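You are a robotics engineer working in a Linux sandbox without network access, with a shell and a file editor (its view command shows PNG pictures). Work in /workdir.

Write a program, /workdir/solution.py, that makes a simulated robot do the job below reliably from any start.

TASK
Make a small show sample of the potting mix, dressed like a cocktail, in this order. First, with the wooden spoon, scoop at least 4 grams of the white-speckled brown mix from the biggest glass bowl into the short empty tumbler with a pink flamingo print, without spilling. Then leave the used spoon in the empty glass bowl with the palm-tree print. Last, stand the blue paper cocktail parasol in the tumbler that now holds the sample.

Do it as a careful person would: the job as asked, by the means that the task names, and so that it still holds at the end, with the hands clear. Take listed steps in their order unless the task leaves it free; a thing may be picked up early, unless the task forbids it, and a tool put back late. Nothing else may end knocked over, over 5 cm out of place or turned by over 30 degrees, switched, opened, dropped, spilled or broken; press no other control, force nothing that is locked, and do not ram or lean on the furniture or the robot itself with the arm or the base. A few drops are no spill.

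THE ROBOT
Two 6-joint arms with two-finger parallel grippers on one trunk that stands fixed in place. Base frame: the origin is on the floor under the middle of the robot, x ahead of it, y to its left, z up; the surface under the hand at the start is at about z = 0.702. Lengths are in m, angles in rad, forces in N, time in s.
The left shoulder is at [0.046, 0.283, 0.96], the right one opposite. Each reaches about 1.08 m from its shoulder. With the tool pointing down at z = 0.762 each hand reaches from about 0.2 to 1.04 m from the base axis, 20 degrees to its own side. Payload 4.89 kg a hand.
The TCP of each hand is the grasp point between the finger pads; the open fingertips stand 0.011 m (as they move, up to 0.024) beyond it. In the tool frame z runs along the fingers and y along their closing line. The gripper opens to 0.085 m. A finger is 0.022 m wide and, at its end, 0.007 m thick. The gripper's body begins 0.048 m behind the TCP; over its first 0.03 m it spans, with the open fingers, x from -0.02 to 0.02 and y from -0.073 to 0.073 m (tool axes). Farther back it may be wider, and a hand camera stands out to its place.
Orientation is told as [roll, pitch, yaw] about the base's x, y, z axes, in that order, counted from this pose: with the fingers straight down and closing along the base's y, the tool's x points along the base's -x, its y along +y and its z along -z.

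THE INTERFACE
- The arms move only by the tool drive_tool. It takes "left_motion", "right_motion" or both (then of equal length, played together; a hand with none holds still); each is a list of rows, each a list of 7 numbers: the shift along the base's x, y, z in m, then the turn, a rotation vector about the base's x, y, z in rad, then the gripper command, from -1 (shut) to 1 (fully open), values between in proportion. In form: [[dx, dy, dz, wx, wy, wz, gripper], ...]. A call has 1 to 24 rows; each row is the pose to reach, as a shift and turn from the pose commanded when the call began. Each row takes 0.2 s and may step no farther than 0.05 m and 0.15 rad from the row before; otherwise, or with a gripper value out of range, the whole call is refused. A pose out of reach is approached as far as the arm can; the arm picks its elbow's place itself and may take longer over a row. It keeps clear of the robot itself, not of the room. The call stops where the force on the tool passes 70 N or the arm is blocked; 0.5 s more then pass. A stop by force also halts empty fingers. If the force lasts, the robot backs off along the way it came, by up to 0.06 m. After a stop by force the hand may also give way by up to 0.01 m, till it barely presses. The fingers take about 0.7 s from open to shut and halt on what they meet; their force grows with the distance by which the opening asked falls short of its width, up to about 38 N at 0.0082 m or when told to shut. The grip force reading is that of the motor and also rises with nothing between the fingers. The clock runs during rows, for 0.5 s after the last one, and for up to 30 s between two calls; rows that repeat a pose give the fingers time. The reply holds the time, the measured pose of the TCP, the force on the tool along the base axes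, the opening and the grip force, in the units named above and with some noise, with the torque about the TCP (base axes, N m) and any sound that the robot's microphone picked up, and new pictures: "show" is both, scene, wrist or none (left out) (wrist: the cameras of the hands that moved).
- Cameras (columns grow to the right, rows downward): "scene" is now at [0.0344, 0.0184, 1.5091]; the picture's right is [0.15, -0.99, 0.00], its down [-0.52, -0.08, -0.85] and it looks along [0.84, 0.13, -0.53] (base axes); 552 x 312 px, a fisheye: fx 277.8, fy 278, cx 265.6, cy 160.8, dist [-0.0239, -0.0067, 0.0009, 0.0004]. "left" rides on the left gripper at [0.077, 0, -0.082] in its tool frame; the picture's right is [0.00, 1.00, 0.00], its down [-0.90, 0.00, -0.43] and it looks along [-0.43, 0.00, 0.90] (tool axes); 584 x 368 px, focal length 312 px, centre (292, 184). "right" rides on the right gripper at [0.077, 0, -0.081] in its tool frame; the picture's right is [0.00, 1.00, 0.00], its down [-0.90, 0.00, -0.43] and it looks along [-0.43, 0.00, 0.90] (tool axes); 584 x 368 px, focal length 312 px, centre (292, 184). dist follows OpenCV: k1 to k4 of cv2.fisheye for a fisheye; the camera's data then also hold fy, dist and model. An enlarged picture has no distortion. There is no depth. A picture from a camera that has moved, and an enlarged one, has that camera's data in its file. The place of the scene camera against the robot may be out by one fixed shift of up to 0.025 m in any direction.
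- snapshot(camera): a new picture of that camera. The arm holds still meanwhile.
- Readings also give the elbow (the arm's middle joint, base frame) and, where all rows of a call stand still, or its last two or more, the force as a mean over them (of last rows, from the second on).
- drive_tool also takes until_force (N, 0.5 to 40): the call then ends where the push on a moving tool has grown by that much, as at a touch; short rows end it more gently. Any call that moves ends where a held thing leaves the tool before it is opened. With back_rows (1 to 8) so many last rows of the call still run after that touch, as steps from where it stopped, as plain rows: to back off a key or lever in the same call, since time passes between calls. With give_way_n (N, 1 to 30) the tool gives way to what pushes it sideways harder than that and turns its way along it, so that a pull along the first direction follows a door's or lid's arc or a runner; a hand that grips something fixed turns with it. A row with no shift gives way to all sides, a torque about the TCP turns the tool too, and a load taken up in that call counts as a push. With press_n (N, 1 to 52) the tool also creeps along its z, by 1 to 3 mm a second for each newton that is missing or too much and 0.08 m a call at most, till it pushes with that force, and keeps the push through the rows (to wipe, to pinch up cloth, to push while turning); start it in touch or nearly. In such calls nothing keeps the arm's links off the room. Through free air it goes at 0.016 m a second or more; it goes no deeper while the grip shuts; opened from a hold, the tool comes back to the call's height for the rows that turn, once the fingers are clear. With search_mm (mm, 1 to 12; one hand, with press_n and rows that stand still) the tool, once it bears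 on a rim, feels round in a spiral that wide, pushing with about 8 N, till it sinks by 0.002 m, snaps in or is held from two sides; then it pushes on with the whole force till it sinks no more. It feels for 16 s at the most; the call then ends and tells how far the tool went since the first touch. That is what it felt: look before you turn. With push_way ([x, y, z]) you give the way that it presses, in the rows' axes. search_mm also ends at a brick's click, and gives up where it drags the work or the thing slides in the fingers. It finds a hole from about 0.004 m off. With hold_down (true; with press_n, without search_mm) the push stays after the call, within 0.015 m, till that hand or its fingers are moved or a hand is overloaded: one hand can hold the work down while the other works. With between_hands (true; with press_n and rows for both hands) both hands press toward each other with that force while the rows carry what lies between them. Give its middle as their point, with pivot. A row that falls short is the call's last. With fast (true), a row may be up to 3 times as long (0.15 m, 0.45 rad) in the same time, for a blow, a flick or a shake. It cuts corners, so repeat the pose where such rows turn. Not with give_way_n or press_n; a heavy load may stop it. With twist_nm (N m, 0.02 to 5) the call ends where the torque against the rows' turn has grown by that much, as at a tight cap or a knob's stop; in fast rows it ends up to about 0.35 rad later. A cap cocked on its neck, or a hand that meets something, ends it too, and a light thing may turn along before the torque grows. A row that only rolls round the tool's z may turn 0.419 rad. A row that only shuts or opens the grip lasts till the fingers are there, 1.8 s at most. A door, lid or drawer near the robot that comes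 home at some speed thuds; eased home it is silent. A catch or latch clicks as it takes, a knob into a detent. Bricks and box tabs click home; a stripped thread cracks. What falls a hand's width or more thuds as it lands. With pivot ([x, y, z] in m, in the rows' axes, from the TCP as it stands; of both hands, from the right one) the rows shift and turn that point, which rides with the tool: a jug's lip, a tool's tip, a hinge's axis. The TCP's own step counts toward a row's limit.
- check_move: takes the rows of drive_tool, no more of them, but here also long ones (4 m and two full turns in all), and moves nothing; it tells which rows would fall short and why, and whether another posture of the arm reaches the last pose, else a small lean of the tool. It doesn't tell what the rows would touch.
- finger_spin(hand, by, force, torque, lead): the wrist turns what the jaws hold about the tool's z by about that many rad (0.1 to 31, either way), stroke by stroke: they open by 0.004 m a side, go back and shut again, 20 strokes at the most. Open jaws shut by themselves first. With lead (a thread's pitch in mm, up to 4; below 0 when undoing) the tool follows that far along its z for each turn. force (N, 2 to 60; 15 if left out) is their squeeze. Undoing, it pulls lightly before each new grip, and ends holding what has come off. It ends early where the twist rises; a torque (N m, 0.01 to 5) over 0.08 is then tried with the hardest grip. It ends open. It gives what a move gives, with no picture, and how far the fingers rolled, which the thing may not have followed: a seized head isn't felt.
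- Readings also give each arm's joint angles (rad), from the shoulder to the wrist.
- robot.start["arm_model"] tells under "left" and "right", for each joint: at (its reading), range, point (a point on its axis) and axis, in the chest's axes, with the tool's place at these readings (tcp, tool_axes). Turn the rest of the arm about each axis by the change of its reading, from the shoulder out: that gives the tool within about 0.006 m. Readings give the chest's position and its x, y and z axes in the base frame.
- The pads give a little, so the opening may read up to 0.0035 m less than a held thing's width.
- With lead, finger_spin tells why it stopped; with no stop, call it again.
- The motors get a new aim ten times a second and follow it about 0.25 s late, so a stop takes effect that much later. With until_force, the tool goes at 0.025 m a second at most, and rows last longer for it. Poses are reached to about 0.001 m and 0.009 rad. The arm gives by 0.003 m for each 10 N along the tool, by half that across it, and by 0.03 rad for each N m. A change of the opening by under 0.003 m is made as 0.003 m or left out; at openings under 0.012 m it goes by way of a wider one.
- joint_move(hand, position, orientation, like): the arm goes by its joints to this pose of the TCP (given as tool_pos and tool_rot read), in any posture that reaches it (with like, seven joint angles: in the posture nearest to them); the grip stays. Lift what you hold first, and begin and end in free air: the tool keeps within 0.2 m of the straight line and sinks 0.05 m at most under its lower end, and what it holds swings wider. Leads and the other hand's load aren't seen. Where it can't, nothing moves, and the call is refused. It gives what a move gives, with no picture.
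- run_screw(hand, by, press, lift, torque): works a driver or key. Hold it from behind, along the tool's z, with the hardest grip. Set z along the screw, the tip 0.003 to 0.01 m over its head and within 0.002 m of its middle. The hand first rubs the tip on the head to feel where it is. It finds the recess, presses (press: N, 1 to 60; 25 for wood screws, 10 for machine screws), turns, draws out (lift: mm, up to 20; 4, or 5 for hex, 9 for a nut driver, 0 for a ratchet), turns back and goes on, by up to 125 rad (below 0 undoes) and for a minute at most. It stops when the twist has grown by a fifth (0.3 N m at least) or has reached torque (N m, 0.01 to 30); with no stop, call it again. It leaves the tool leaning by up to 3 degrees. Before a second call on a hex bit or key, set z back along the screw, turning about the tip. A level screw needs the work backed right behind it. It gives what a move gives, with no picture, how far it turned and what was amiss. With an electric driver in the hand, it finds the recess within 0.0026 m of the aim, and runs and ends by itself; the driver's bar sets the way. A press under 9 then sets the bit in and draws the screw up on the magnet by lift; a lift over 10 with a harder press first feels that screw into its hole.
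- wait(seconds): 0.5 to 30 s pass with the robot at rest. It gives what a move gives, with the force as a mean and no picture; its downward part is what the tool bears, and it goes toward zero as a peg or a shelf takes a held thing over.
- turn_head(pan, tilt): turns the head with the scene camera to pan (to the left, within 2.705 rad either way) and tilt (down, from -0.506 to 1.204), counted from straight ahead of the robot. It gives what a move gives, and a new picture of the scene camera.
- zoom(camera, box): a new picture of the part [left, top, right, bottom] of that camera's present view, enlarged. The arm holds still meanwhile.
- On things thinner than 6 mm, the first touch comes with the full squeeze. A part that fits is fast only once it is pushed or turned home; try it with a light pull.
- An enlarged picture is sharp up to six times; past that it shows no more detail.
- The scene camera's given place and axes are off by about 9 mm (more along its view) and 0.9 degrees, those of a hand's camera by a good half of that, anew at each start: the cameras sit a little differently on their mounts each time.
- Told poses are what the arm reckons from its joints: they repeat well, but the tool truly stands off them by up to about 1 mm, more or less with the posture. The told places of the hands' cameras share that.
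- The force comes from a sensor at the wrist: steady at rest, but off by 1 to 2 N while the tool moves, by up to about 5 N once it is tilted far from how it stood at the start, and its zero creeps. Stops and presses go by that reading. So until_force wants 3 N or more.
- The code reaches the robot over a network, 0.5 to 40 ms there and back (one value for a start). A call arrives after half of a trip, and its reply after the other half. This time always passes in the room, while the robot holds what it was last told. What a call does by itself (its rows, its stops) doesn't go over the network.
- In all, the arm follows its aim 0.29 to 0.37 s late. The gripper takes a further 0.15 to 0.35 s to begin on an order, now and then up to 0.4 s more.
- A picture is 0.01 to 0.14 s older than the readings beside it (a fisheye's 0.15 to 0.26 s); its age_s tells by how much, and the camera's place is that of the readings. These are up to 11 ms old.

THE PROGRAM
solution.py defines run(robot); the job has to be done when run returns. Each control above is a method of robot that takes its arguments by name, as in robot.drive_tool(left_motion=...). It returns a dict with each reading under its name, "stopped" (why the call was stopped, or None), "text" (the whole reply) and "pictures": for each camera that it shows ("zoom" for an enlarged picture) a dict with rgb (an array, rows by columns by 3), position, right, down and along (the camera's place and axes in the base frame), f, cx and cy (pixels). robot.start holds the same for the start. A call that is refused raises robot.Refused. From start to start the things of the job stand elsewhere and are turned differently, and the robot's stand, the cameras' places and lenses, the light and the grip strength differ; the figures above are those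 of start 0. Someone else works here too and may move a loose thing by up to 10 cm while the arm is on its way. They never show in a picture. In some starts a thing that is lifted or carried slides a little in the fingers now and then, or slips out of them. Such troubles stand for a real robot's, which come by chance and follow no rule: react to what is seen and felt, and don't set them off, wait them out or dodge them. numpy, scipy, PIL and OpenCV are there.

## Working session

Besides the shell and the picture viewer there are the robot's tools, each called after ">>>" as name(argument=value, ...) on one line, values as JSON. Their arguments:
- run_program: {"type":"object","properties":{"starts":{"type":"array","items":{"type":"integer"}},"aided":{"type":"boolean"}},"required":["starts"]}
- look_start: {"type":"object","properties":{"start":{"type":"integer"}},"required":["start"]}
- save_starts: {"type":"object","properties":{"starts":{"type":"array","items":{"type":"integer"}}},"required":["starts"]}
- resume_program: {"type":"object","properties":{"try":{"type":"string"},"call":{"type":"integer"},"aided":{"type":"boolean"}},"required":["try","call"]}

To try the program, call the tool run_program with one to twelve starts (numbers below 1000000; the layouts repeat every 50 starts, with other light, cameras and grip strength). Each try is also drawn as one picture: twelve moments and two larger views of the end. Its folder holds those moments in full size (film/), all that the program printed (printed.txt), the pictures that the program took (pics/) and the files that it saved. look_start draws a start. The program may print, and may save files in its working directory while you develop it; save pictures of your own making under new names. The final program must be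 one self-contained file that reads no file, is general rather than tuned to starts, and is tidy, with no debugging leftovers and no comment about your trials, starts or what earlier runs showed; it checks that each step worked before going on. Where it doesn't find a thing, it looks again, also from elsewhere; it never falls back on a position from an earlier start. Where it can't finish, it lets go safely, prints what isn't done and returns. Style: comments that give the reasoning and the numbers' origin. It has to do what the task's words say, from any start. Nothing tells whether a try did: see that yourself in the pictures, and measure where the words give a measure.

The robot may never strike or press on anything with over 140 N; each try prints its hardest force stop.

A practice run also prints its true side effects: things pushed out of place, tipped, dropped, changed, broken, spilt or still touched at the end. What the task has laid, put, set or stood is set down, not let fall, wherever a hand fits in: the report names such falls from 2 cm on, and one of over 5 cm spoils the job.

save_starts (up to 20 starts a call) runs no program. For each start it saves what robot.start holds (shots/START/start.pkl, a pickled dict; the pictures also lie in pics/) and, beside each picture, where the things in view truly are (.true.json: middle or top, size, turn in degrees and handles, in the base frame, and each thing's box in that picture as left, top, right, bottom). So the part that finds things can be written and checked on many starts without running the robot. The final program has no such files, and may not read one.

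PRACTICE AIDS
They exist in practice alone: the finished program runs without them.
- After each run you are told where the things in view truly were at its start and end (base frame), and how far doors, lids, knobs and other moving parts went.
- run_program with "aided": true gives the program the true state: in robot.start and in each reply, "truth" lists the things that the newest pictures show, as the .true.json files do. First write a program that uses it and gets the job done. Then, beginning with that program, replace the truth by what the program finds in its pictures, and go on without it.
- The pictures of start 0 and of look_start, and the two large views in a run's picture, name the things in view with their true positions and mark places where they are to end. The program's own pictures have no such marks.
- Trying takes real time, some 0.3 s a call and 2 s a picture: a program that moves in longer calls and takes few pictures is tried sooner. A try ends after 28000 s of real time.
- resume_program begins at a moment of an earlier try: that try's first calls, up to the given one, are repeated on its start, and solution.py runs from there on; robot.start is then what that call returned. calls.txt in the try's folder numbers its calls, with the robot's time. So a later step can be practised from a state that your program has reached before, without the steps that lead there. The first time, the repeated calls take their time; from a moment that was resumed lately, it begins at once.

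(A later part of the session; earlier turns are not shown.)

```bash
cd /workdir && ls && cat mk.sh && wc -l src/*.py && cat src/a_head.py src/d_robot.py
```

```text
base.py
ed.py
ex1.py
ex10.py
ex10h.py
ex11.py
ex12.py
ex13.py
ex14.py
ex2.py
ex3.py
ex4.py
ex5.py
ex6.py
ex7.py
ex8.py
ex8h.py
ex9.py
exp_drop.py
exp_drop2.py
exp_drop3.py
exp_fin.py
exp_h.py
exp_knob.py
exp_knob2.py
exp_lie.py
exp_nat.py
exp_nat2.py
exp_par.py
exp_par2.py
exp_rec.py
final_v1.py
final_v2.py
fl.py
kin.py
lib.py
loads.py
mk.sh
mont.py
pics
rep.py
runs
shots
sm.py
solution.py
src
src_bak1
src_bak2
src_bak3
src_bak4
src_bak5
src_bak6
start0
t.py
t10.py
t11.py
t12.py
t13.py
t14.py
t15.py
t16.py
t17.py
t18.py
t19.py
t2.py
t20.py
t21.py
t22.py
t23.py
t24.py
t25.py
t26.py
t27.py
t28.py
t29.py
t3.py
t4.py
t5.py
t6.py
t7.py
t8.py
t9.py
tab.py
tail_survey.txt
view
#!/bin/sh
# ./mk.sh  -> dev build ; ./mk.sh final -> final build
if [ "$1" = final ]; then cat src/[a-y]_*.py > solution.py; else cat src/*_*.py > solution.py; fi
python3 -c "import ast;ast.parse(open('solution.py').read())" && wc -l solution.py
  152 src/a_head.py
  163 src/b_view.py
  256 src/c_things.py
  263 src/d_robot.py
  604 src/e_job.py
   80 src/z_dev.py
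 1518 total
"""Scoop a sample of potting mix into the flamingo tumbler, leave the spoon in
the empty palm-tree bowl, and stand the paper parasol in the tumbler.

The right hand works the spoon and the left hand the parasol. Things are found
by fitting their outlines to pictures. A hand camera measures them first; the
head camera is then matched to those measurements and watches the work, since
things may be moved meanwhile and held things may slide or slip.

Lengths are in m and angles in rad. Sizes of things were measured in
pictures; sizes of the gripper come from the robot's description.
"""
import itertools
from collections import namedtuple
from contextlib import suppress
from functools import cached_property

import cv2
import numpy as np
from scipy.interpolate import PchipInterpolator
from scipy.optimize import least_squares
from scipy.spatial.transform import Rotation

deg = np.radians
UP = np.array([0.0, 0.0, 1.0])
TABLE = 0.702

# Glassware: the radius of the rim's middle line, the rim's height, and the
# radius of the floor, which lies 0.009 above the table in all of them.
Glass = namedtuple("Glass", "name radius rim floor")
BIG = Glass("big bowl", 0.1120, TABLE + 0.113, 0.060)
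EMPTY = Glass("empty bowl", 0.0835, TABLE + 0.081, 0.048)
SMALL = Glass("small bowl", 0.0705, TABLE + 0.073, 0.040)
TUMBLER = Glass("tumbler", 0.0350, TABLE + 0.085, 0.033)
FLOOR = TABLE + 0.009
MIX = TABLE + 0.063           # the surface of the mix in the big bowl
GRAIN = 0.011                 # a grain's diameter

SPOON_LENGTH = 0.299
SPOON_HEAD = (0.0425, 0.024)  # half axes of its oval head
NECK = 0.13                   # from the tip, enough to take in head and neck
HANDLE = 0.006                # half the handle's thickness

CANOPY = 0.0314               # radius of the parasol's paper
KNOB = 0.004                  # thickness of the knob on top of it
APEX = 0.0113                 # the paper's peak, above the plane of its edge
STICK_TIP = 0.082             # below that plane
MIDDLE = 0.032                # likewise; no part is over 0.05 from this point

# A hand's axes: z runs up the fingers, y along their closing line, and x away
# from the camera. At zero angles they are the base's axes.
OPEN = 0.085
AJAR = 0.028                  # enough to pass over the spoon's handle
FINGERTIP = 0.024             # beyond the TCP, when nearly shut
CAMERA_AT = np.array([-0.077, 0.0, 0.082])  # give or take 0.01
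CAMERA_AXES = np.array([(0, 1, 0), (0.902, 0, 0.432), (0.432, 0, -0.902)]).T


class GiveUp(Exception):
    """The job can't go on safely."""


class OutOfReach(GiveUp):
    """A move was not begun, since the arm couldn't finish it."""


class Slipped(Exception):
    """The held thing has left the fingers."""


# ---------------------------------------------------------------- geometry

# A pose is (x, y, z, heading, pitch, roll); a positive pitch dips its x axis.

def pose_of(place=(0, 0, 0), heading=0.0, pitch=0.0, roll=0.0):
    return np.array([*place, heading, pitch, roll], float)


def turn_of(pose):
    return Rotation.from_euler("ZYX", pose[..., 3:])


def axes_of(pose):
    return turn_of(pose).as_matrix()


def compose(pose, step):
    """The pose that step, given in the axes of pose, leads to."""
    angles = (turn_of(pose) * turn_of(step)).as_euler("ZYX")
    return np.concatenate([pose[..., :3] + turn_of(pose).apply(step[..., :3]), angles], -1)


def inverse(pose):
    back = turn_of(pose).inv()
    return np.concatenate([-back.apply(pose[..., :3]), back.as_euler("ZYX")], -1)


def raised(pose, by):
    return pose + pose_of(by * UP)


def unit(v):
    v = np.asarray(v, float)
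    return v / np.linalg.norm(v, axis=-1, keepdims=True)


def level(heading):
    """The horizontal unit vector with this heading."""
    return np.array([np.cos(heading), np.sin(heading), 0.0])


def at(place, height):
    return np.array([place[0], place[1], height])


def apart(a, b):
    """Distance on the table's plan."""
    return float(np.hypot(a[0] - b[0], a[1] - b[1]))


def circle(radius, count=72):
    """Points and tangents of a level circle about the origin."""
    angles = np.arange(count) * 2 * np.pi / count
    c, s = np.cos(angles), np.sin(angles)
    return radius * np.stack([c, s, 0 * c], -1), np.stack([-s, c, 0 * c], -1)


def square(half, cell):
    """A grid of points on a level square about the origin."""
    x, y = np.meshgrid(*[np.arange(-half, half + cell / 2, cell)] * 2)
    return np.dstack([x, y, 0 * x])


def disc(radius):
    points = square(radius, radius / 50)
    return points[np.linalg.norm(points, axis=-1) < radius]


def climb(score, start, steps, halvings=3):
    """Pattern search for the best score; score takes many guesses at once."""
    best, steps = np.array(start, float), np.array(steps, float)
    moves = np.array(list(itertools.product(*[(0, -1, 1) if s else (0,) for s in steps])))
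    for _ in range(halvings + 1):
        for _ in range(8):
            scores = score(best + moves * steps)
            pick = int(np.argmax(scores))
            best = best + moves[pick] * steps
            if pick == 0:
                break
        steps = steps / 2
    return best, float(scores[pick])


# ---------------------------------------------------------------- the robot

def gripper_shell():
    """Points on the gripper and on its camera's underside, in the hand's axes,
    with the fingers open just enough for the spoon's handle."""
    heights = np.arange(0, 0.141, 0.005)
    bends = (0, 0.030, 0.046, 0.086, 0.100, 0.110)  # above the fingertips
    across = np.interp(heights, bends, (0.021, 0.023, 0.047, 0.067, 0.067, 0.038))
    along = np.interp(heights, bends, (0.011, 0.011, 0.015, 0.020, 0.020, 0.038))
    layers = [square(1, 0.2) * (x, y, 0) + (z - FINGERTIP) * UP for x, y, z in zip(along, across, heights)]
    layers.append(square(0.02, 0.004) + CAMERA_AT - 0.012 * UP)
    return np.reshape(layers, (-1, 3))


GRIPPER = gripper_shell()


def gripper_at(hand):
    return hand[:3] + turn_of(hand).apply(GRIPPER)


def clearance(points, glassware):
    """The least distance of the points from any (glass, middle); below zero,
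    they meet it. Nothing gets under a bowl's flare from above, so its outside
    counts as upright, while its inside narrows by 0.3 of the depth."""
    gaps = []
    for glass, middle in glassware:
        out = np.linalg.norm(points[:, :2] - middle[:2], axis=1) - glass.radius
        above = points[:, 2] - glass.rim
        beside = np.maximum(out, 0.3 * np.minimum(above, 0) - out) - 0.002
        gaps.append(np.where((beside > 0) & (above > 0), np.hypot(beside, above), np.maximum(beside, above)))
    return np.min(gaps)


def crowding(points, glassware, views):
    """A cost for bringing these points among the things on the table; endless if
    they meet a glass. Other things are no taller than the glassware, and a place
    is surely free of them where a camera sees bare wood behind it."""
    room = clearance(points, glassware)
    doubt = np.mean((points[:, 2] < BIG.rim) * (1 - np.max([v.has("wood", points) for v in views], 0)))
    return 7 * doubt + 100 * max(0, 0.012 - room) if room > 0.002 else np.inf


def enlarged(robot, camera, lens, offset, reach):
    """An enlarged picture of the square at offset from the lens's centre."""
    size = np.array(lens["rgb"].shape[1::-1])
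    reach = min(reach, size.min() / 2)
    middle = np.clip(offset + (lens["cx"], lens["cy"]), reach, size - reach)
    box = [int(edge) for edge in (*(middle - reach), *(middle + reach))]
    return robot.zoom(camera=camera, box=box)["pictures"]["zoom"]


class Head:
    """The scene camera. It takes in the whole table without turning, so one
    correction holds for all its pictures."""

    def __init__(self, robot):
        self.robot = robot
        self.lens = robot.turn_head(pan=0.0, tilt=0.85)["pictures"]["scene"]
        self.error = (np.eye(3), np.zeros(3))

    def picture(self, point, half):
        sight = point - self.lens["position"]
        x, y, z = (sight @ self.lens[k] for k in ("right", "down", "along"))
        # In a fisheye, the distance from the centre goes with the angle.
        offset = self.lens["f"] * np.arctan2(np.hypot(x, y), z) * unit([x, y + 1e-9])
        return enlarged(self.robot, "scene", self.lens, offset, self.lens["f"] * half / np.linalg.norm(sight))

    def look(self, point, half):
        return View(self.picture(point, half), *self.error)

    def match(self, places):
        """Correct the camera by rims whose places are known. The rims fit better
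        as the correction improves, so it is repeated. Gives whether all agree."""
        pictures = [self.picture(place, glass.radius + 0.08) for glass, place in places.items()]
        eye = np.array(self.lens["position"])
        for _ in range(3):
            turn, shift = self.error
            seen = np.array([find_rims(View(picture, turn, shift), glass, place, 0.06)[0][0]
                             for picture, (glass, place) in zip(pictures, places.items())])
            self.error, agreed = head_error(eye, (seen - eye - shift) @ turn + eye, np.array([*places.values()]))
        return agreed


class Arm:
    """One arm with its gripper and camera. Moves are given as poses of the thing
    that it holds, or of the hand while that is empty."""

    def __init__(self, robot, side):
        self.robot, self.side = robot, side
        self.lens = robot.start["pictures"][side]
        self.mount = pose_of()
        self.outward = 1 if side == "left" else -1
        self.shoulder = np.array([0.046, 0.283 * self.outward, 0.96])
        # Beside the work and out of the head camera's way.
        self.rest = pose_of((0.40, 0.45 * self.outward, 1.12))
        self.width = OPEN
        self.release()
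        self.note(robot.start)

    def release(self):
        self.hold = pose_of()  # the hand's pose in the held thing's axes
        self.taken_at = None   # that thing's pose when it was taken
        self.cruise = 0.97     # the least height for travel; it clears the plant by the bowls

    @property
    def place(self):
        return compose(self.pose, inverse(self.hold))

    def wrist_joints(self, hand):
        """The two joints behind a hand, as in the arm's model: one 0.242 up the fingers,
        and the forearm's end 0.1 from it, across them in the arm's upright plane."""
        up = axes_of(hand)[:, 2]
        wrist = hand[:3] + 0.242 * up
        return wrist, wrist + 0.1 * unit(np.cross(up, np.cross(UP, wrist - self.shoulder)))

    def note(self, reply):
        self.pose = np.r_[reply[self.side + "_tool_pos"], reply[self.side + "_tool_rot"][::-1]]
        self.gap = reply[self.side + "_opening"]

    def rows(self, poses):
        turns = (turn_of(poses) * turn_of(self.pose).inv()).as_rotvec()
        grip = np.full((len(poses), 1), 2 * self.width / OPEN - 1)
        return {self.side + "_motion": np.hstack([poses[:, :3] - self.pose[:3], turns, grip]).tolist()}

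    def drive(self, poses, **options):
        """One call. Gives False if it ended at a touch that was asked for."""
        reply = self.robot.drive_tool(**self.rows(poses), **options)
        self.note(reply)
        stopped = reply["stopped"] or ""
        # Shut on nothing, the opening reads under 0.001; on the knob, 0.003.
        if self.taken_at is not None and ("left the tool" in stopped or self.gap < 0.0015):
            self.release()
            raise Slipped
        if "as much as was asked" in stopped:
            return False
        if stopped or np.linalg.norm(self.pose[:3] - poses[-1, :3]) > 0.015:
            raise GiveUp(f"the {self.side} arm stopped short ({stopped or 'out of reach'})")
        return True

    def curve(self, waypoints):
        """The hand's smooth way through waypoints, as a function on 0 to 1."""
        knots = np.array([self.place, *waypoints])
        # The wrist can't turn through the heading that points back at its shoulder.
        ahead = -0.3 * self.outward
        knots[:, 3] = (knots[:, 3] - ahead + np.pi) % (2 * np.pi) + ahead - np.pi
        marks = np.cumsum(np.r_[0, 0.3 + np.maximum(row_sizes(knots), row_sizes(compose(knots, self.hold)))])
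        way = PchipInterpolator(marks / marks[-1], knots)
        return lambda shares: compose(way(shares), self.hold)

    def reaches(self, *waypoints):
        poses = self.curve(waypoints)(np.linspace(0, 1, 25)[1:])
        return "every row is in reach" in self.robot.check_move(**self.rows(poses))["text"]

    def move(self, *waypoints, pace=0.9, touch=None):
        """Move at no more than pace times the top speed. Each call starts and ends
        gently. With touch, stop at so many N, and give False if that happened."""
        if not self.reaches(*waypoints):
            raise OutOfReach(f"a place is out of the {self.side} arm's reach")
        way = self.curve(waypoints)
        for count in itertools.count(2):
            calls = -(-count // 24)
            eased = (1 - np.cos(np.linspace(0, np.pi, -(-count // calls) + 1)[1:])) / 2
            poses = way((np.arange(calls)[:, None] + eased).ravel() / calls)
            if row_sizes(np.vstack([self.pose, poses])).max() <= pace:
                break
        options = {"until_force": touch} if touch else {}
        return all(self.drive(part, **options) for part in np.split(poses, calls))

    def route(self, target, height=None):
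        """Waypoints up, across and down. Up there, the lower pitch keeps the wrist
        nearer, which spares reach; where that cramps the arm, it goes level instead."""
        height = height or self.cruise
        ends = [p for p in (self.place, target) if p[2] < height - 0.01 and apart(self.place, target) > 0.03]
        way = [*(pose_of(at(p, height), p[3], min(p[4], target[4]), p[5]) for p in ends), target]
        return way if self.reaches(*way) else [*(pose_of(at(p, height), p[3]) for p in ends), target]

    def travel(self, target, pace=0.9):
        self.move(*self.route(target), pace=pace)

    def fingers(self, width):
        self.release()
        self.width = width
        self.drive(np.tile(self.pose, (4, 1)))

    def take(self, hold, thickness):
        """Shut on a thing. Gives whether it is held; if not, it opens again."""
        width = self.width
        self.fingers(0)
        # The pads give, so the opening may read up to 0.0035 short.
        if not max(0.002, thickness - 0.004) < self.gap < thickness + 0.003:
            self.fingers(width)
            return False
        self.hold = hold
        self.taken_at = self.place
        return True

    def put(self, place):
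        """Set the held thing down from above, let go of it and rise."""
        self.move(place, touch=3)
        place = self.place
        self.fingers(AJAR)
        self.move(raised(self.pose, 0.1))
        return place

    def put_back(self):
        """Return the held thing, if possible high enough for it to hang loose on the way."""
        above = raised(self.taken_at, 0.1)
        high = self.route(above, height=1.07)
        self.move(*(high if self.reaches(*high) else self.route(above)), pace=0.6)
        self.put(self.taken_at)

    def park(self):
        if apart(self.pose, self.rest) > 0.01:
            self.travel(self.rest)

    def look(self, point=None, half=None):
        """The camera's whole view, or an enlarged one around a point."""
        axes = axes_of(self.pose) @ CAMERA_AXES
        if point is None:
            picture = self.robot.snapshot(camera=self.side)["pictures"][self.side]
        else:
            local = (point - self.pose[:3] - axes_of(self.pose) @ CAMERA_AT) @ axes
            scale = self.lens["f"] / local[2]
            picture = enlarged(self.robot, self.side, self.lens, scale * local[:2], scale * half)
        return View(picture, axes @ axes_of(self.mount) @ axes.T, axes @ self.mount[:3])

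    def face(self, point):
        """Bring the camera to look at a point, from a height that keeps the fingers
        over the plants: down on near things, and at a slant on far ones. Gives
        False, and stays, if that is out of reach."""
        slant = np.clip(1.3 * (point[0] - 0.4), 0, 0.8)
        distance = max(0.3, (1.08 - point[2]) / np.cos(slant))
        # The camera looks 0.45 rad off the fingers; 0.4 keeps the point clear of them.
        camera = compose(pose_of(point, pitch=-slant), pose_of(distance * UP, pitch=0.4))
        hand = compose(camera, pose_of(-CAMERA_AT))
        if not self.reaches(*self.route(hand)):
            return False
        self.width = OPEN
        self.travel(hand)
        return True

    def step(self, shift):
        """Shift the hand for a second view, if that is in reach."""
        aside = self.pose + pose_of(shift)
        return self.reaches(aside) and self.move(aside)

    def calibrate(self):
        """Picture the open fingers against three parts of the table."""
        pictures = []
        for y, pitch in ((0.30, 0.6), (0.38, 0.8), (0.45, 0.5)):
            self.move(pose_of((0.36, y * self.outward, 1.08), pitch=pitch))
            pictures.append(self.robot.snapshot(camera=self.side)["pictures"][self.side])
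        self.mount = mount_error(pictures, (pictures[-1]["position"] - self.pose[:3]) @ axes_of(self.pose))
        self.park()


def row_sizes(poses):
    """The steps between poses, as shares of a row's limits (0.05 m, 0.15 rad)."""
    return np.maximum(np.linalg.norm(np.diff(poses[:, :3], axis=0), axis=1) / 0.05,
                      (turn_of(poses[1:]) * turn_of(poses[:-1]).inv()).magnitude() / 0.15)
```

```bash
cd /workdir && cat src/e_job.py
```

```text
# ---------------------------------------------------------------- the job

# A fit's quality is the share of the outline that shows. Clutter and wood grain
# reach about 0.25; things in plain view give 0.45 and more.
LIKELY, SURE = 0.25, 0.36

# A grain weighs a third of a gram or more, so 12 make the 4 g. The count of
# them errs low by about a fifth, which is the margin.
ENOUGH = 12

# The working hold has the handle right across the pads and just clear of the
# hand camera. The fingers then fit inside the big bowl. The last one has them
# outside it; it gives the mix more leverage, but reaches 0.1 farther.
WORKING_HOLDS = [spoon_hold(back, deg(lean), 0.008) for back, lean in ((0.14, 36), (0.135, 36), (0.13, 36), (0.22, 45))]
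# The parasol's knob is under 0.005 long, so the fingertips go straight down it to
# the paper. If it lies, they stop just clear of that: a touch would send it skidding.
STANDING_HOLDS = [parasol_hold(APEX - 0.0005, 0)]
LYING_HOLDS = [parasol_hold(APEX, 0)]
# A fallen one is taken by the stick: deeply, or less so where a glass or the table
# is close. Their leans keep the fingers off the paper, and let it be laid on its side.
STICK_HOLDS = [[parasol_hold(height - STICK_TIP, lean, depth)
                for lean in deg([-115, -100, -85, -70, 70, 85, 100, 115, 130]) if abs(lean) > 1.7 or height < 0.04]
               for height, depth in ((0.035, 0.012), (0.047, 0.007), (0.025, 0.007), (0.06, 0.007), (0.012, 0.005))]

# Ways of the spoon's tip, as (ahead of the glass's middle, height, pitch in
# degrees, and perhaps roll).
# The scoop dives in steeply, pushes on with the handle just over the rim, and
# levels out as it rises. Rocking it then sheds what would fall off on the way.
OVER_MIX = [(0.04, BIG.rim + 0.07, 5), (0.01, MIX + 0.06, 32)]
SCOOP = [(-0.003, MIX + 0.030, 40), (-0.003, MIX + 0.010, 40), (0.024, MIX - 0.022, 38),
         (0.048, MIX - 0.029, 32), (0.066, MIX - 0.020, 25), (0.072, MIX + 0.005, 17),
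         (0.062, MIX + 0.035, 7), (0.050, MIX + 0.065, 0)]
SHED = [(0.05, MIX + 0.065, 3, 15), (0.05, MIX + 0.065, 3, -15), (0.05, MIX + 0.065, 0), (0.03, MIX + 0.10, -3)]
# The load lies from 0.04 behind the tip to 0.01 beyond it. The pour starts with
# that over the opening, and dips the tip in as it tilts, so nothing can roll
# off outside. The grains cling up to about 60 degrees.
OVER_TUMBLER = [(r, TUMBLER.rim + z, p) for r, z, p in ((-0.02, 0.07, -3), (0.015, 0.03, 1))]
POUR = [(r, TUMBLER.rim + z, p) for r, z, p in (
    (0.015, 0.019, 6), (0.015, 0.0, 20), (0.014, -0.010, 30), (0.012, -0.018, 40), (0.009, -0.024, 50),
    (0.005, -0.028, 60), (0.001, -0.030, 70), (-0.004, -0.032, 82))]
OUT_OF_TUMBLER = [(r, TUMBLER.rim + z, p) for r, z, p in ((-0.006, 0.02, 80), (0.02, 0.07, 20))]
# The pour heaps the mix up toward 120 degrees; these sides of the floor stay bare.
BARE_SIDES = deg([-150, 30, -60])
# In a bowl it is let go with the head and the handle a few mm over their rests.
RESTS = {BIG: (0.055, MIX - 0.003, 20), EMPTY: (0.050, FLOOR + 0.002, 32)}


def tries(count, trouble):
    """Count off attempts, and give up when none is left."""
    yield from range(count)
    raise GiveUp(trouble)


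class Job:
    def __init__(self, robot):
        self.left, self.right = Arm(robot, "left"), Arm(robot, "right")
        self.head = Head(robot)
        self.places = {}     # the middle of each glass's rim, as last seen
        self.spoon = None    # its pose when it last rested
        self.bad_grips = []  # places of the gripper that gave no hold on the spoon

    # ------------------------------------------------------------ finding

    def overviews(self):
        """Views of the table with their middles: from the head, and for as long
        as the caller goes on asking, from the hands."""
        for spots in ([(0.45, -0.05), (0.80, -0.02)], [(0.55, -0.35), (0.55, 0.30)]):
            self.left.park()
            self.right.park()
            yield from [(self.head.look(at(spot, 0.75), 0.3), spot) for spot in spots]
        for spot in itertools.product((0.35, 0.6, 0.85), (-0.3, -0.05, 0.2)):
            arm = self.left if spot[1] > 0 else self.right
            if arm.face(at(spot, 0.75)):
                view = arm.look()
                arm.park()
                yield view, spot

    def find_glassware(self):
        """Pick the three glasses out, and measure each from close by."""
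        places = {}
        for view, spot in self.overviews():
            for glass in (TUMBLER, EMPTY, BIG):
                for place, quality in [] if glass in places else find_rims(view, glass, spot, 0.3):
                    if quality > LIKELY and is_described(view, glass, place) and self.right.face(place):
                        place, quality = find_rims(self.right.look(), glass, place, 0.12)[0]
                        if quality > SURE:
                            places[glass] = place
                            break
            if len(places) == 3:
                return places
        raise GiveUp("not found: " + ", ".join(g.name for g in (TUMBLER, EMPTY, BIG) if g not in places))

    def survey(self):
        self.left.calibrate()
        self.right.calibrate()
        # The cameras only disagree if something was moved between their looks.
        for _ in tries(3, "the cameras don't agree on where the glassware is"):
            self.places = self.find_glassware()
            self.right.park()
            if self.head.match(self.places):
                return

    def track(self, glass, view):
        """Update a glass's place. Gives how far it has moved; None if unseen."""
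        old = self.places[glass]
        new, quality = fit_rim(view, glass, old)
        if quality > LIKELY and apart(new, old) < 0.004:
            return 0.0
        new, quality = find_rims(view, glass, old, 0.12)[0]
        if quality < SURE:
            return None
        self.places[glass] = new
        return apart(new, old)

    def track_near(self, point, view):
        """Update the places of the glasses by a point. Gives whether any has moved."""
        return any([self.track(glass, view) for glass, place in self.places.items()
                    if apart(place, point) < glass.radius + 0.2])

    def glass_stands(self, glass, arm, view=None):
        """Whether a glass is seen where it was, by the head or else by a hand."""
        moved = self.track(glass, view or self.head.look(self.places[glass], glass.radius + 0.13))
        if moved is None:
            moved = self.track(glass, arm.look())
        return moved is not None and moved < 0.004

    def glassware_near(self, place, view):
        """The task's glasses and any small bowls, as (glass, middle)."""
        small = [(SMALL, middle) for middle, quality in find_rims(view, SMALL, place, 0.25) if quality > SURE]
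        return [*self.places.items(), *small]

    def bowl_with(self, pose):
        """The bowl that a spoon at this pose leans in, if any."""
        head = spoon_point(pose, SPOON_HEAD[0])
        return next((glass for glass in (BIG, EMPTY) if apart(head, self.places[glass]) < glass.radius - 0.02
                     and head[2] < glass.rim and pose[4] > deg(8)), None)

    def spoon_guesses(self):
        """Rough poses of the spoon: where it was left, then wherever it shows."""
        if self.spoon is not None:
            yield self.spoon
        for view, spot in self.overviews():
            fits = find_spoons(view, spot, 0.3)[:2]
            for glass in (BIG, EMPTY):
                if view.shows(self.places[glass]):
                    fits += find_spoons(view, self.places[glass], glass.radius, glass)[:1]
            yield from (pose for pose, quality in sorted(fits, key=lambda fit: -fit[1]) if quality > LIKELY)

    def find_spoon(self):
        """Measure the resting spoon from two sides. Gives those views."""
        def credit(fit):
            """In the empty bowl it is wood on wood with no shadow beside it, and
            shows faintly. So a fit right where it was left needs less proof."""
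            stayed = self.spoon is not None and apart(spoon_point(fit[0]), spoon_point(self.spoon)) < 0.02
            return fit[1] + 0.08 * stayed

        for guess in self.spoon_guesses():
            if not self.right.face(spoon_point(guess)):
                continue
            views = [self.right.look()]
            fit = max(fit_spoon(views, guess), *find_spoons(views[0], guess, 0.15, self.bowl_with(guess)), key=credit)
            # A step across the handle shows how high each part of it is.
            across = level(fit[0][3] + np.pi / 2)
            if credit(fit) > LIKELY and self.right.step(-0.1 * across * np.sign(across @ (1, 1, 0))):
                views.append(self.right.look())
                fit = measure_spoon(views, fit[0])
                # Clutter seldom fits in both views, so a little less will do.
                if credit(fit) > SURE - 0.05:
                    self.spoon = fit[0]
                    self.track_near(spoon_point(self.spoon), views[0])
                    return views
        raise GiveUp("the spoon is nowhere to be seen")

    # ------------------------------------------------------------ the spoon

    def close_in(self, arm, stages, all_still, pace=0.9):
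        """Go through stages with a look at each. If something has been moved
        meanwhile, back out to the first of them and give False."""
        way_back = []
        for stage in stages:
            (arm.move if way_back else arm.travel)(stage, pace=pace)
            if not all_still():
                if way_back:
                    arm.move(*way_back, pace=pace)
                return False
            way_back.insert(0, stage)
        return True

    def spoon_lies_still(self):
        """Whether the resting spoon and the glassware by it are where they were. The
        gripper may hide them, so only what is plainly seen elsewhere has moved."""
        view = self.head.look(spoon_point(self.spoon), 0.28)
        if self.track_near(self.right.pose, view):
            return False

        def shift(pose):
            return apart(spoon_point(pose, SPOON_HEAD[0]), spoon_point(self.spoon, SPOON_HEAD[0]))

        pose, quality = fit_spoon([view], self.spoon)
        if quality < LIKELY or shift(pose) > 0.012:
            pose, quality = find_spoons(view, self.spoon, 0.15, self.bowl_with(self.spoon))[0]
        return quality < SURE or shift(pose) < 0.012

    def way_out(self, glassware):
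        """The shift that draws the lying spoon from under a bowl's flare; lifted
        straight up, it would shove the bowl."""
        shift = np.zeros(3)
        for glass, middle in [] if self.bowl_with(self.spoon) else glassware:
            nearest = min(spoon_rim(self.spoon) - middle, key=lambda offset: np.hypot(*offset[:2]))
            under = glass.radius + 0.003 - np.hypot(*nearest[:2])
            if 0 < under < glass.radius - glass.floor and nearest[2] < -0.04:
                shift += under * unit(at(nearest, 0))
        return shift

    def carrying_holds(self, glassware, views):
        """Holds on the resting spoon that leave the gripper room, the best first.
        Behind 0.21 the fingers stay outside a bowl that the spoon is laid in."""
        rated, way_out = [], self.way_out(glassware)
        for back, lean in itertools.product(np.arange(0.10, 0.261, 0.01), deg(np.arange(-20, 31, 10))):
            # As deep a hold as the table allows.
            sunk = TABLE - gripper_at(compose(self.spoon, spoon_hold(back, lean, 0.010)))[:, 2].min()
            hold = spoon_hold(back, lean, 0.010 + max(0, sunk) / np.cos(self.spoon[4] - lean))
            points = gripper_at(compose(self.spoon, hold))
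            # Leaning fingers get only a corner on a lying handle, and that holds it
            # badly far from its balance point at 0.12.
            weakness = abs(lean) * (0.5 + 10 * abs(back - 0.12) * (sunk > 0))
            cost = (crowding(points, glassware, views) + 50 * max(0, 0.002 - clearance(points + way_out, glassware))
                    + weakness + 3 * abs(back - 0.22) + 0.4 * (back < 0.205)
                    + sum(np.linalg.norm(points.mean(0) - bad) < 0.02 for bad in self.bad_grips))
            if cost < np.inf:
                rated.append((cost, hold))
        rated.sort(key=lambda pair: pair[0])
        return [hold for cost, hold in rated if cost < rated[0][0] + 0.7]

    def working_holds(self):
        """Working holds that the spoon allows as it rests."""
        return [hold for hold in WORKING_HOLDS if self.bowl_with(self.spoon) is BIG
                and clearance(gripper_at(compose(self.spoon, hold)), self.places.items()) > 0.003]

    def first_in_reach(self, holds, *poses):
        """The first hold in which the arm reaches over the spoon and, with 0.015 to
        spare, brings it to these poses."""
        poses = [raised(self.spoon, 0.14), *(pose + pose_of(0.015 * level(pose[3])) for pose in poses)]
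        return next((h for h in holds if all(self.right.reaches(compose(p, h)) for p in poses)), None)

    def grip_spoon(self, hold):
        """Gives whether the spoon is in the hand."""
        arm = self.right
        grip = compose(self.spoon, hold)
        arm.width = AJAR
        # Down among the glassware by short steps, so that the hand can still draw
        # back from a glass that is on the move.
        if not self.close_in(arm, [raised(grip, up) for up in np.linspace(0.14, 0.03, 5)], self.spoon_lies_still):
            return False
        # Over the table the fingertips feel for it, then rise by what they gain
        # in length as they shut.
        on_table = gripper_at(grip)[:, 2].min() < TABLE + 0.003
        if not arm.move(raised(grip, -0.005 * on_table), touch=4):
            arm.move(raised(arm.pose, 0.002))
        if arm.pose[2] > grip[2] + 0.007:
            self.bad_grips.append(gripper_at(grip).mean(0))
        elif self.spoon_lies_still() and arm.take(hold, 2 * HANDLE):
            return True
        arm.move(raised(grip, 0.14))
        return False

    def carry_spoon(self, views, glass):
        """Take the resting spoon to a bowl. If the hold doesn't suit both ends of
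        the way, the spoon is only moved to where there is room for another."""
        arm, glassware = self.right, self.glassware_near(spoon_point(self.spoon), views[0])
        holds = self.carrying_holds(glassware, views)
        ahead, _, pitch = RESTS[glass]
        through = self.first_in_reach(holds, *self.tip_way(glass, [(ahead, glass.rim + 0.012, pitch)]))
        hold = self.first_in_reach(holds) if through is None else through
        if hold is None or not self.grip_spoon(hold):
            return
        if self.bowl_with(self.spoon) is None:
            arm.move(arm.place + pose_of(self.way_out(glassware) + 0.003 * UP), touch=4)
            arm.move(raised(arm.place, 0.2), pace=0.7)
            self.check_hold(self.head.look(spoon_point(arm.place), 0.22))
        if through is not None:
< truncated lines 282-299 >
...ity > 0.17 and arm.hold[4] - hold[4] > deg(20):
            self.bad_grips.append(gripper_at(compose(arm.taken_at, arm.hold)).mean(0))
            arm.put_back()
            raise Slipped
        if quality > 0.17:
            arm.hold = hold

    def glass_and_hold(self, glass):
        """Look at a glass and the held spoon. Gives whether the glass stands where it did."""
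        view = self.head.look((self.places[glass] + self.right.pose[:3]) / 2, 0.22)
        # Once the spoon dips, the gripper hides its head.
        if self.right.place[4] < deg(10):
            self.check_hold(view)
        return self.glass_stands(glass, self.right, view)

    def tip_way(self, glass, way, swing=0.0):
        """Spoon poses along a way, in an upright plane through a glass's middle,
        or swung aside from that about the near rim."""
        x, y, _ = self.places[glass] - self.right.shoulder
        # The far bowls are best reached along the line from the shoulder. By the
        # near tumbler the arm clears its trunk with the spoon pointing left and back.
        heading = deg(120) if glass is TUMBLER else np.arctan2(y, x) + deg(5)
        near = self.places[glass] - glass.radius * level(heading)
        heading += swing
        return [pose_of(at(near, z) + (glass.radius + ahead) * level(heading), heading, *deg(angles))
                for ahead, z, *angles in way]

    def bring_spoon(self, glass, way, pace, swing=0.0):
        """Bring the held spoon to a glass by stages, following it if it is moved."""
        for _ in tries(6, f"the {glass.name} doesn't stay in sight and in place"):
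            if self.close_in(self.right, self.tip_way(glass, way, swing), lambda: self.glass_and_hold(glass), pace):
                return

    def lay_spoon(self, glass):
        """Set the held spoon down with its head in a bowl and its handle on the rim."""
        arm = self.right
        ahead, height, pitch = RESTS[glass]
        self.bring_spoon(glass, [(ahead - 0.01, glass.rim + 0.07, 5), (ahead, glass.rim + 0.012, pitch)], pace=0.7)
        # Fingers that would meet the rim keep the handle higher.
        rests = self.tip_way(glass, [(ahead, height, pitch + more) for more in range(0, 20, 2)])
        free = (r for r in rests if clearance(gripper_at(compose(r, arm.hold)), self.places.items()) > 0.003)
        self.spoon = arm.put(next(free, rests[-1]))

    def take_spoon_to_work(self):
        """Only fingertips can take a spoon off the table, and in them it would
        pivot. So it is first laid in the big bowl, where its handle stands free."""
        for _ in tries(8, "no hold on the spoon"):
            views = self.find_spoon()
            hold = self.first_in_reach(self.working_holds(), *self.tip_way(BIG, SCOOP[:3]))
            if hold is None:
                self.carry_spoon(views, BIG)
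            elif self.grip_spoon(hold):
                return

    def scoop(self, swing):
        self.bring_spoon(BIG, OVER_MIX, 0.6, swing)
        self.right.move(*self.tip_way(BIG, SCOOP, swing), pace=0.3, touch=10)
        self.right.move(*self.tip_way(BIG, SHED, swing), pace=0.6)

    def pour(self):
        self.bring_spoon(TUMBLER, OVER_TUMBLER, pace=0.9)
        self.right.move(*self.tip_way(TUMBLER, POUR), pace=0.35)
        self.right.move(*self.tip_way(TUMBLER, OUT_OF_TUMBLER), pace=0.7)

    def grains_in_tumbler(self):
        for _ in tries(3, "the tumbler is out of sight"):
            if self.left.face(self.places[TUMBLER]) and self.glass_stands(TUMBLER, self.left):
                view = self.left.look(self.places[TUMBLER], 0.05)
                self.places[TUMBLER], _ = fit_rim(view, TUMBLER, self.places[TUMBLER])
                self.left.park()
                return count_grains(view, self.places[TUMBLER])

    def fill_tumbler(self):
        for count in tries(6, "too little mix has reached the tumbler"):
            try:
                self.take_spoon_to_work()
                # If the bowl is moved out of this hold's reach, the next round takes another.
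                with suppress(OutOfReach):
                    # A scoop leaves a furrow, so further ones go to either side of it.
                    self.scoop(swing=deg((0, 12, -12)[count % 3]))
                    self.pour()
                self.lay_spoon(BIG)
            except Slipped:
                self.spoon = None
                self.right.park()
            if self.grains_in_tumbler() >= ENOUGH:
                return

    def leave_spoon(self):
        for _ in tries(8, "the spoon doesn't come to rest in the empty bowl"):
            views = self.find_spoon()
            if self.bowl_with(self.spoon) is EMPTY:
                self.right.park()
                return
            try:
                self.carry_spoon(views, EMPTY)
            except Slipped:
                self.spoon = None

    # ------------------------------------------------------------ the parasol

    def measure_parasol(self, place):
        """Its pose from two close views, or None if it isn't there. Where the paper
        shows edge-on or shaded, the fit fails, and further sides are tried."""
        arm = self.left
        if not arm.face(place):
            return None
        views = [arm.look(place, 0.12)]
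        place = guess_canopy(views[0])
        for shift in [] if place is None else [(-0.03, -0.12, 0), (0, 0.24, 0), (0.1, -0.12, 0)]:
            if arm.step(shift):
                view = arm.look(place, 0.065)
                pose, miss = min((measure_canopy([other, view], place) for other in views), key=lambda fit: fit[1])
                if miss < 0.001:
                    # No part of it can lie below the table.
                    lowest = turn_of(pose).apply([*PAPER, -STICK_TIP * UP])[:, 2].min()
                    return raised(pose, max(0, TABLE - pose[2] - lowest))
                views.append(view)
        return None

    def find_parasol(self, *last_seen):
        for place in itertools.chain(last_seen, (guess_canopy(view) for view, _ in self.overviews())):
            pose = None if place is None else self.measure_parasol(place)
            if pose is not None:
                return pose
        raise GiveUp("the parasol is nowhere to be seen")

    def easiest(self, poses, holds, view=None):
        """Of these poses of the parasol and holds, turned any way about its stick, the
        pair in reach that has the hand most upright, ahead and on its own side.
        With a view, it also keeps the gripper's way in off the things there."""
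        arm = self.left
        glassware = view and poses and self.glassware_near(poses[0], view)

        def cost(pair):
            hand = compose(*pair)
            points = gripper_at(hand)
            wrist, forearm = arm.wrist_joints(hand)
            # The forearm, 0.06 in radius, has to pass over the tumblers. The wrist's
            # turn ends near the headings that point back at its shoulder.
            if (points[:, 2].min() < TABLE + 0.001 or forearm[2] < TUMBLER.rim + 0.06
                    or not deg(-150) < hand[3] < deg(120)):
                return np.inf
            way_in = [points + back * axes_of(hand)[:, 2] for back in (0, 0.06, 0.12) if view]
            return (2 * tilt_of(hand) + 0.2 * abs(hand[3]) + 2 * apart(wrist, arm.rest)
                    + sum(crowding(stage, glassware, [view]) for stage in way_in))

        def in_reach(pose, hold):
            """Both from above and along the fingers."""
            hand = compose(pose, hold)
            return all(arm.reaches(*arm.route(near), hand)
                       for near in (carrying(hand, hold), compose(hand, pose_of(0.11 * UP))))

        turned = [compose(pose_of(heading=turn), hold) for hold in holds for turn in deg(range(0, 360, 15))]
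        best = sorted(itertools.product(poses, turned), key=cost)[:30]
        return next((pair for pair in best if cost(pair) < np.inf and in_reach(*pair)), None)

    def take_parasol(self, pose, laid, slack):
        """Gives the hand's hold on it, or None if it wasn't caught. On the knob, the
        fingertips have to come within slack of the paper's peak."""
        arm, views = self.left, []
        stands = tilt_of(pose) < deg(45)
        view = None if stands else arm.look()
        # For a lying knob the hand comes in low, so that is a last resort unless
        # the parasol was laid with room for it.
        choices = [STANDING_HOLDS] if stands else [LYING_HOLDS] * laid + STICK_HOLDS + [LYING_HOLDS]
        _, hold = next(filter(None, (self.easiest([pose], holds, view) for holds in choices)), (None, None))
        if hold is None:
            return None

        def still():
            """The looks on the way in also measure it anew, and better. The fingers
            may hide much of a fallen one."""
            nonlocal pose
            view = arm.look(pose[:3], 0.055)
            seen, miss = fit_canopy([view], [pose])
            if miss > 0.001:
                return not stands
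            if np.linalg.norm(seen[:3] - pose[:3]) > (0.006 if views else 0.015):
                return False
            views.append(view)
            pose, _ = fit_canopy(views, [seen])
            return True

        def short_of_grip(by):
            return compose(compose(pose, hold), pose_of(by * UP))

        def shallow():
            seen, miss = fit_canopy([arm.look(pose[:3], 0.055)], [pose])
            fingertips = compose(inverse(seen), compose(arm.pose, pose_of(-FINGERTIP * UP)))
            return miss < 0.001 and fingertips[2] > APEX + slack

        arm.width = 0.02
        try:
            if not self.close_in(arm, map(short_of_grip, (0.11, 0.06, 0.02)), still):
                return None
            arm.move(short_of_grip(0), touch=3)
        except OutOfReach:
            return None
        # Out of a glass it is drawn along its stick.
        out = short_of_grip(0.105) if stands else carrying(arm.pose, hold)
        if not arm.take(pose_of(), KNOB) or shallow():
            arm.fingers(0.02)
            arm.move(out)
            return None
        # From a tall one it comes down again on the near side, and stays that low.
        beside = carrying(out - pose_of((0.05, 0, 0)), hold)
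        arm.move(out, *[beside] * bool(beside[2] < out[2] - 0.01), pace=0.6)
        arm.cruise = TABLE
        return hold

    def lay_parasol(self, hold):
        """Held by its stick, it is laid on its side on bare table, with its knob toward
        the hand's own side. About 0.42 ahead, the hand has room to lean either way."""
        arm = self.left
        middle = at((0.42, self.places[TUMBLER][1] + 0.2), TABLE)
        view = self.head.look(middle, 0.2)

        def cost(spot):
            return crowding(spot + disc(0.08), self.places.items(), [view]) + apart(spot, middle)

        for spot in sorted(middle + square(0.06, 0.03).reshape(-1, 3), key=cost)[:8]:
            # Its ribs touch the table, and its tip is 0.01 over it.
            poses = [pose_of(spot + 0.032 * UP, heading, deg(75)) for heading in deg([90, 105, 120])]
            pair = self.easiest([p for p in poses if self.easiest([p], [hold], view)], LYING_HOLDS, view)
            if pair is not None:
                pose, hold = self.easiest([pair[0]], [hold], view)
                arm.travel(carrying(compose(pose, hold), hold))
                arm.put(compose(pose, hold))
                return pose
        raise GiveUp("no room to lay the parasol down")

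    def set_parasol(self, hold, side):
        """So little mix can't hold it up, and let go in the middle it would swing
        far over. So its tip is set near the wall, and its stick against the rim."""
        arm = self.left

        def upright(tip_height):
            return pose_of(at(self.places[TUMBLER], tip_height + STICK_TIP))

        _, hold = self.easiest([upright(FLOOR)], [hold]) or (None, None)
        if hold is None:
            raise GiveUp("the tumbler is out of reach")
        for _ in tries(6, "the tumbler doesn't stay in sight and in place"):
            over = compose(upright(TUMBLER.rim + 0.012), hold)
            if self.close_in(arm, [carrying(over, hold), over], lambda: self.glass_stands(TUMBLER, arm)):
                break
        arm.move(compose(upright(FLOOR + 0.035), hold))
        tip = at(self.places[TUMBLER], FLOOR + 0.001) + 0.020 * level(side)
        pose = compose(pose_of(tip, 0, deg(7) * np.cos(side), -deg(7) * np.sin(side)), pose_of(STICK_TIP * UP))
        arm.put(compose(pose, hold))
        return pose

    def in_tumbler(self, pose):
        tip = compose(pose, pose_of(-STICK_TIP * UP))
        self.glass_stands(TUMBLER, self.left)
        return apart(tip, self.places[TUMBLER]) < TUMBLER.radius + 0.005 and tip[2] < TUMBLER.rim - 0.03

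    def stand_parasol(self):
        pose, laid_at, settings = self.find_parasol(), None, 0
        for count in tries(14, "the parasol doesn't come to stand in the tumbler"):
            was_set = False
            with suppress(Slipped):
                laid = laid_at is not None and apart(pose, laid_at) < 0.03
                # A look is good to 0.0005; if no hold is deep enough, less will have to do.
                hold = self.take_parasol(pose, laid, slack=0.001 + 0.0001 * count)
                if hold is not None and hold[2] < 0:
                    pose = laid_at = self.lay_parasol(hold)
                elif hold is not None:
                    pose, was_set = self.set_parasol(hold, BARE_SIDES[settings % 3]), True
                    settings += 1
            pose = self.find_parasol(pose[:3])
            # If it has slid along the rim into a deep lean, another side is tried.
            if was_set and self.in_tumbler(pose) and (tilt_of(pose) < deg(20) or settings >= 3):
                self.left.park()
                return

    def let_go(self):
        """Put back whatever a hand still holds, or failing that set it straight
        down, and draw the hands clear."""
        for arm in (self.right, self.left):
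            troubles = suppress(GiveUp, Slipped, arm.robot.Refused)
            with troubles:
                if arm.taken_at is not None:
                    arm.put_back()
            with troubles:
                if arm.taken_at is not None:
                    arm.put(raised(arm.place, TABLE - arm.place[2]))
            with troubles:
                arm.park()


def run(robot):
    job = Job(robot)
    steps = [("find the glassware", job.survey),
             ("scoop the sample into the tumbler", job.fill_tumbler),
             ("leave the spoon in the empty bowl", job.leave_spoon),
             ("stand the parasol in the tumbler", job.stand_parasol)]
    for count, (_, step) in enumerate(steps):
        try:
            step()
        except (GiveUp, robot.Refused) as trouble:
            print(f"Stopped: {trouble}. Not done:", "; ".join(name for name, _ in steps[count:]))
            job.let_go()
            return
    print("Done.")
```

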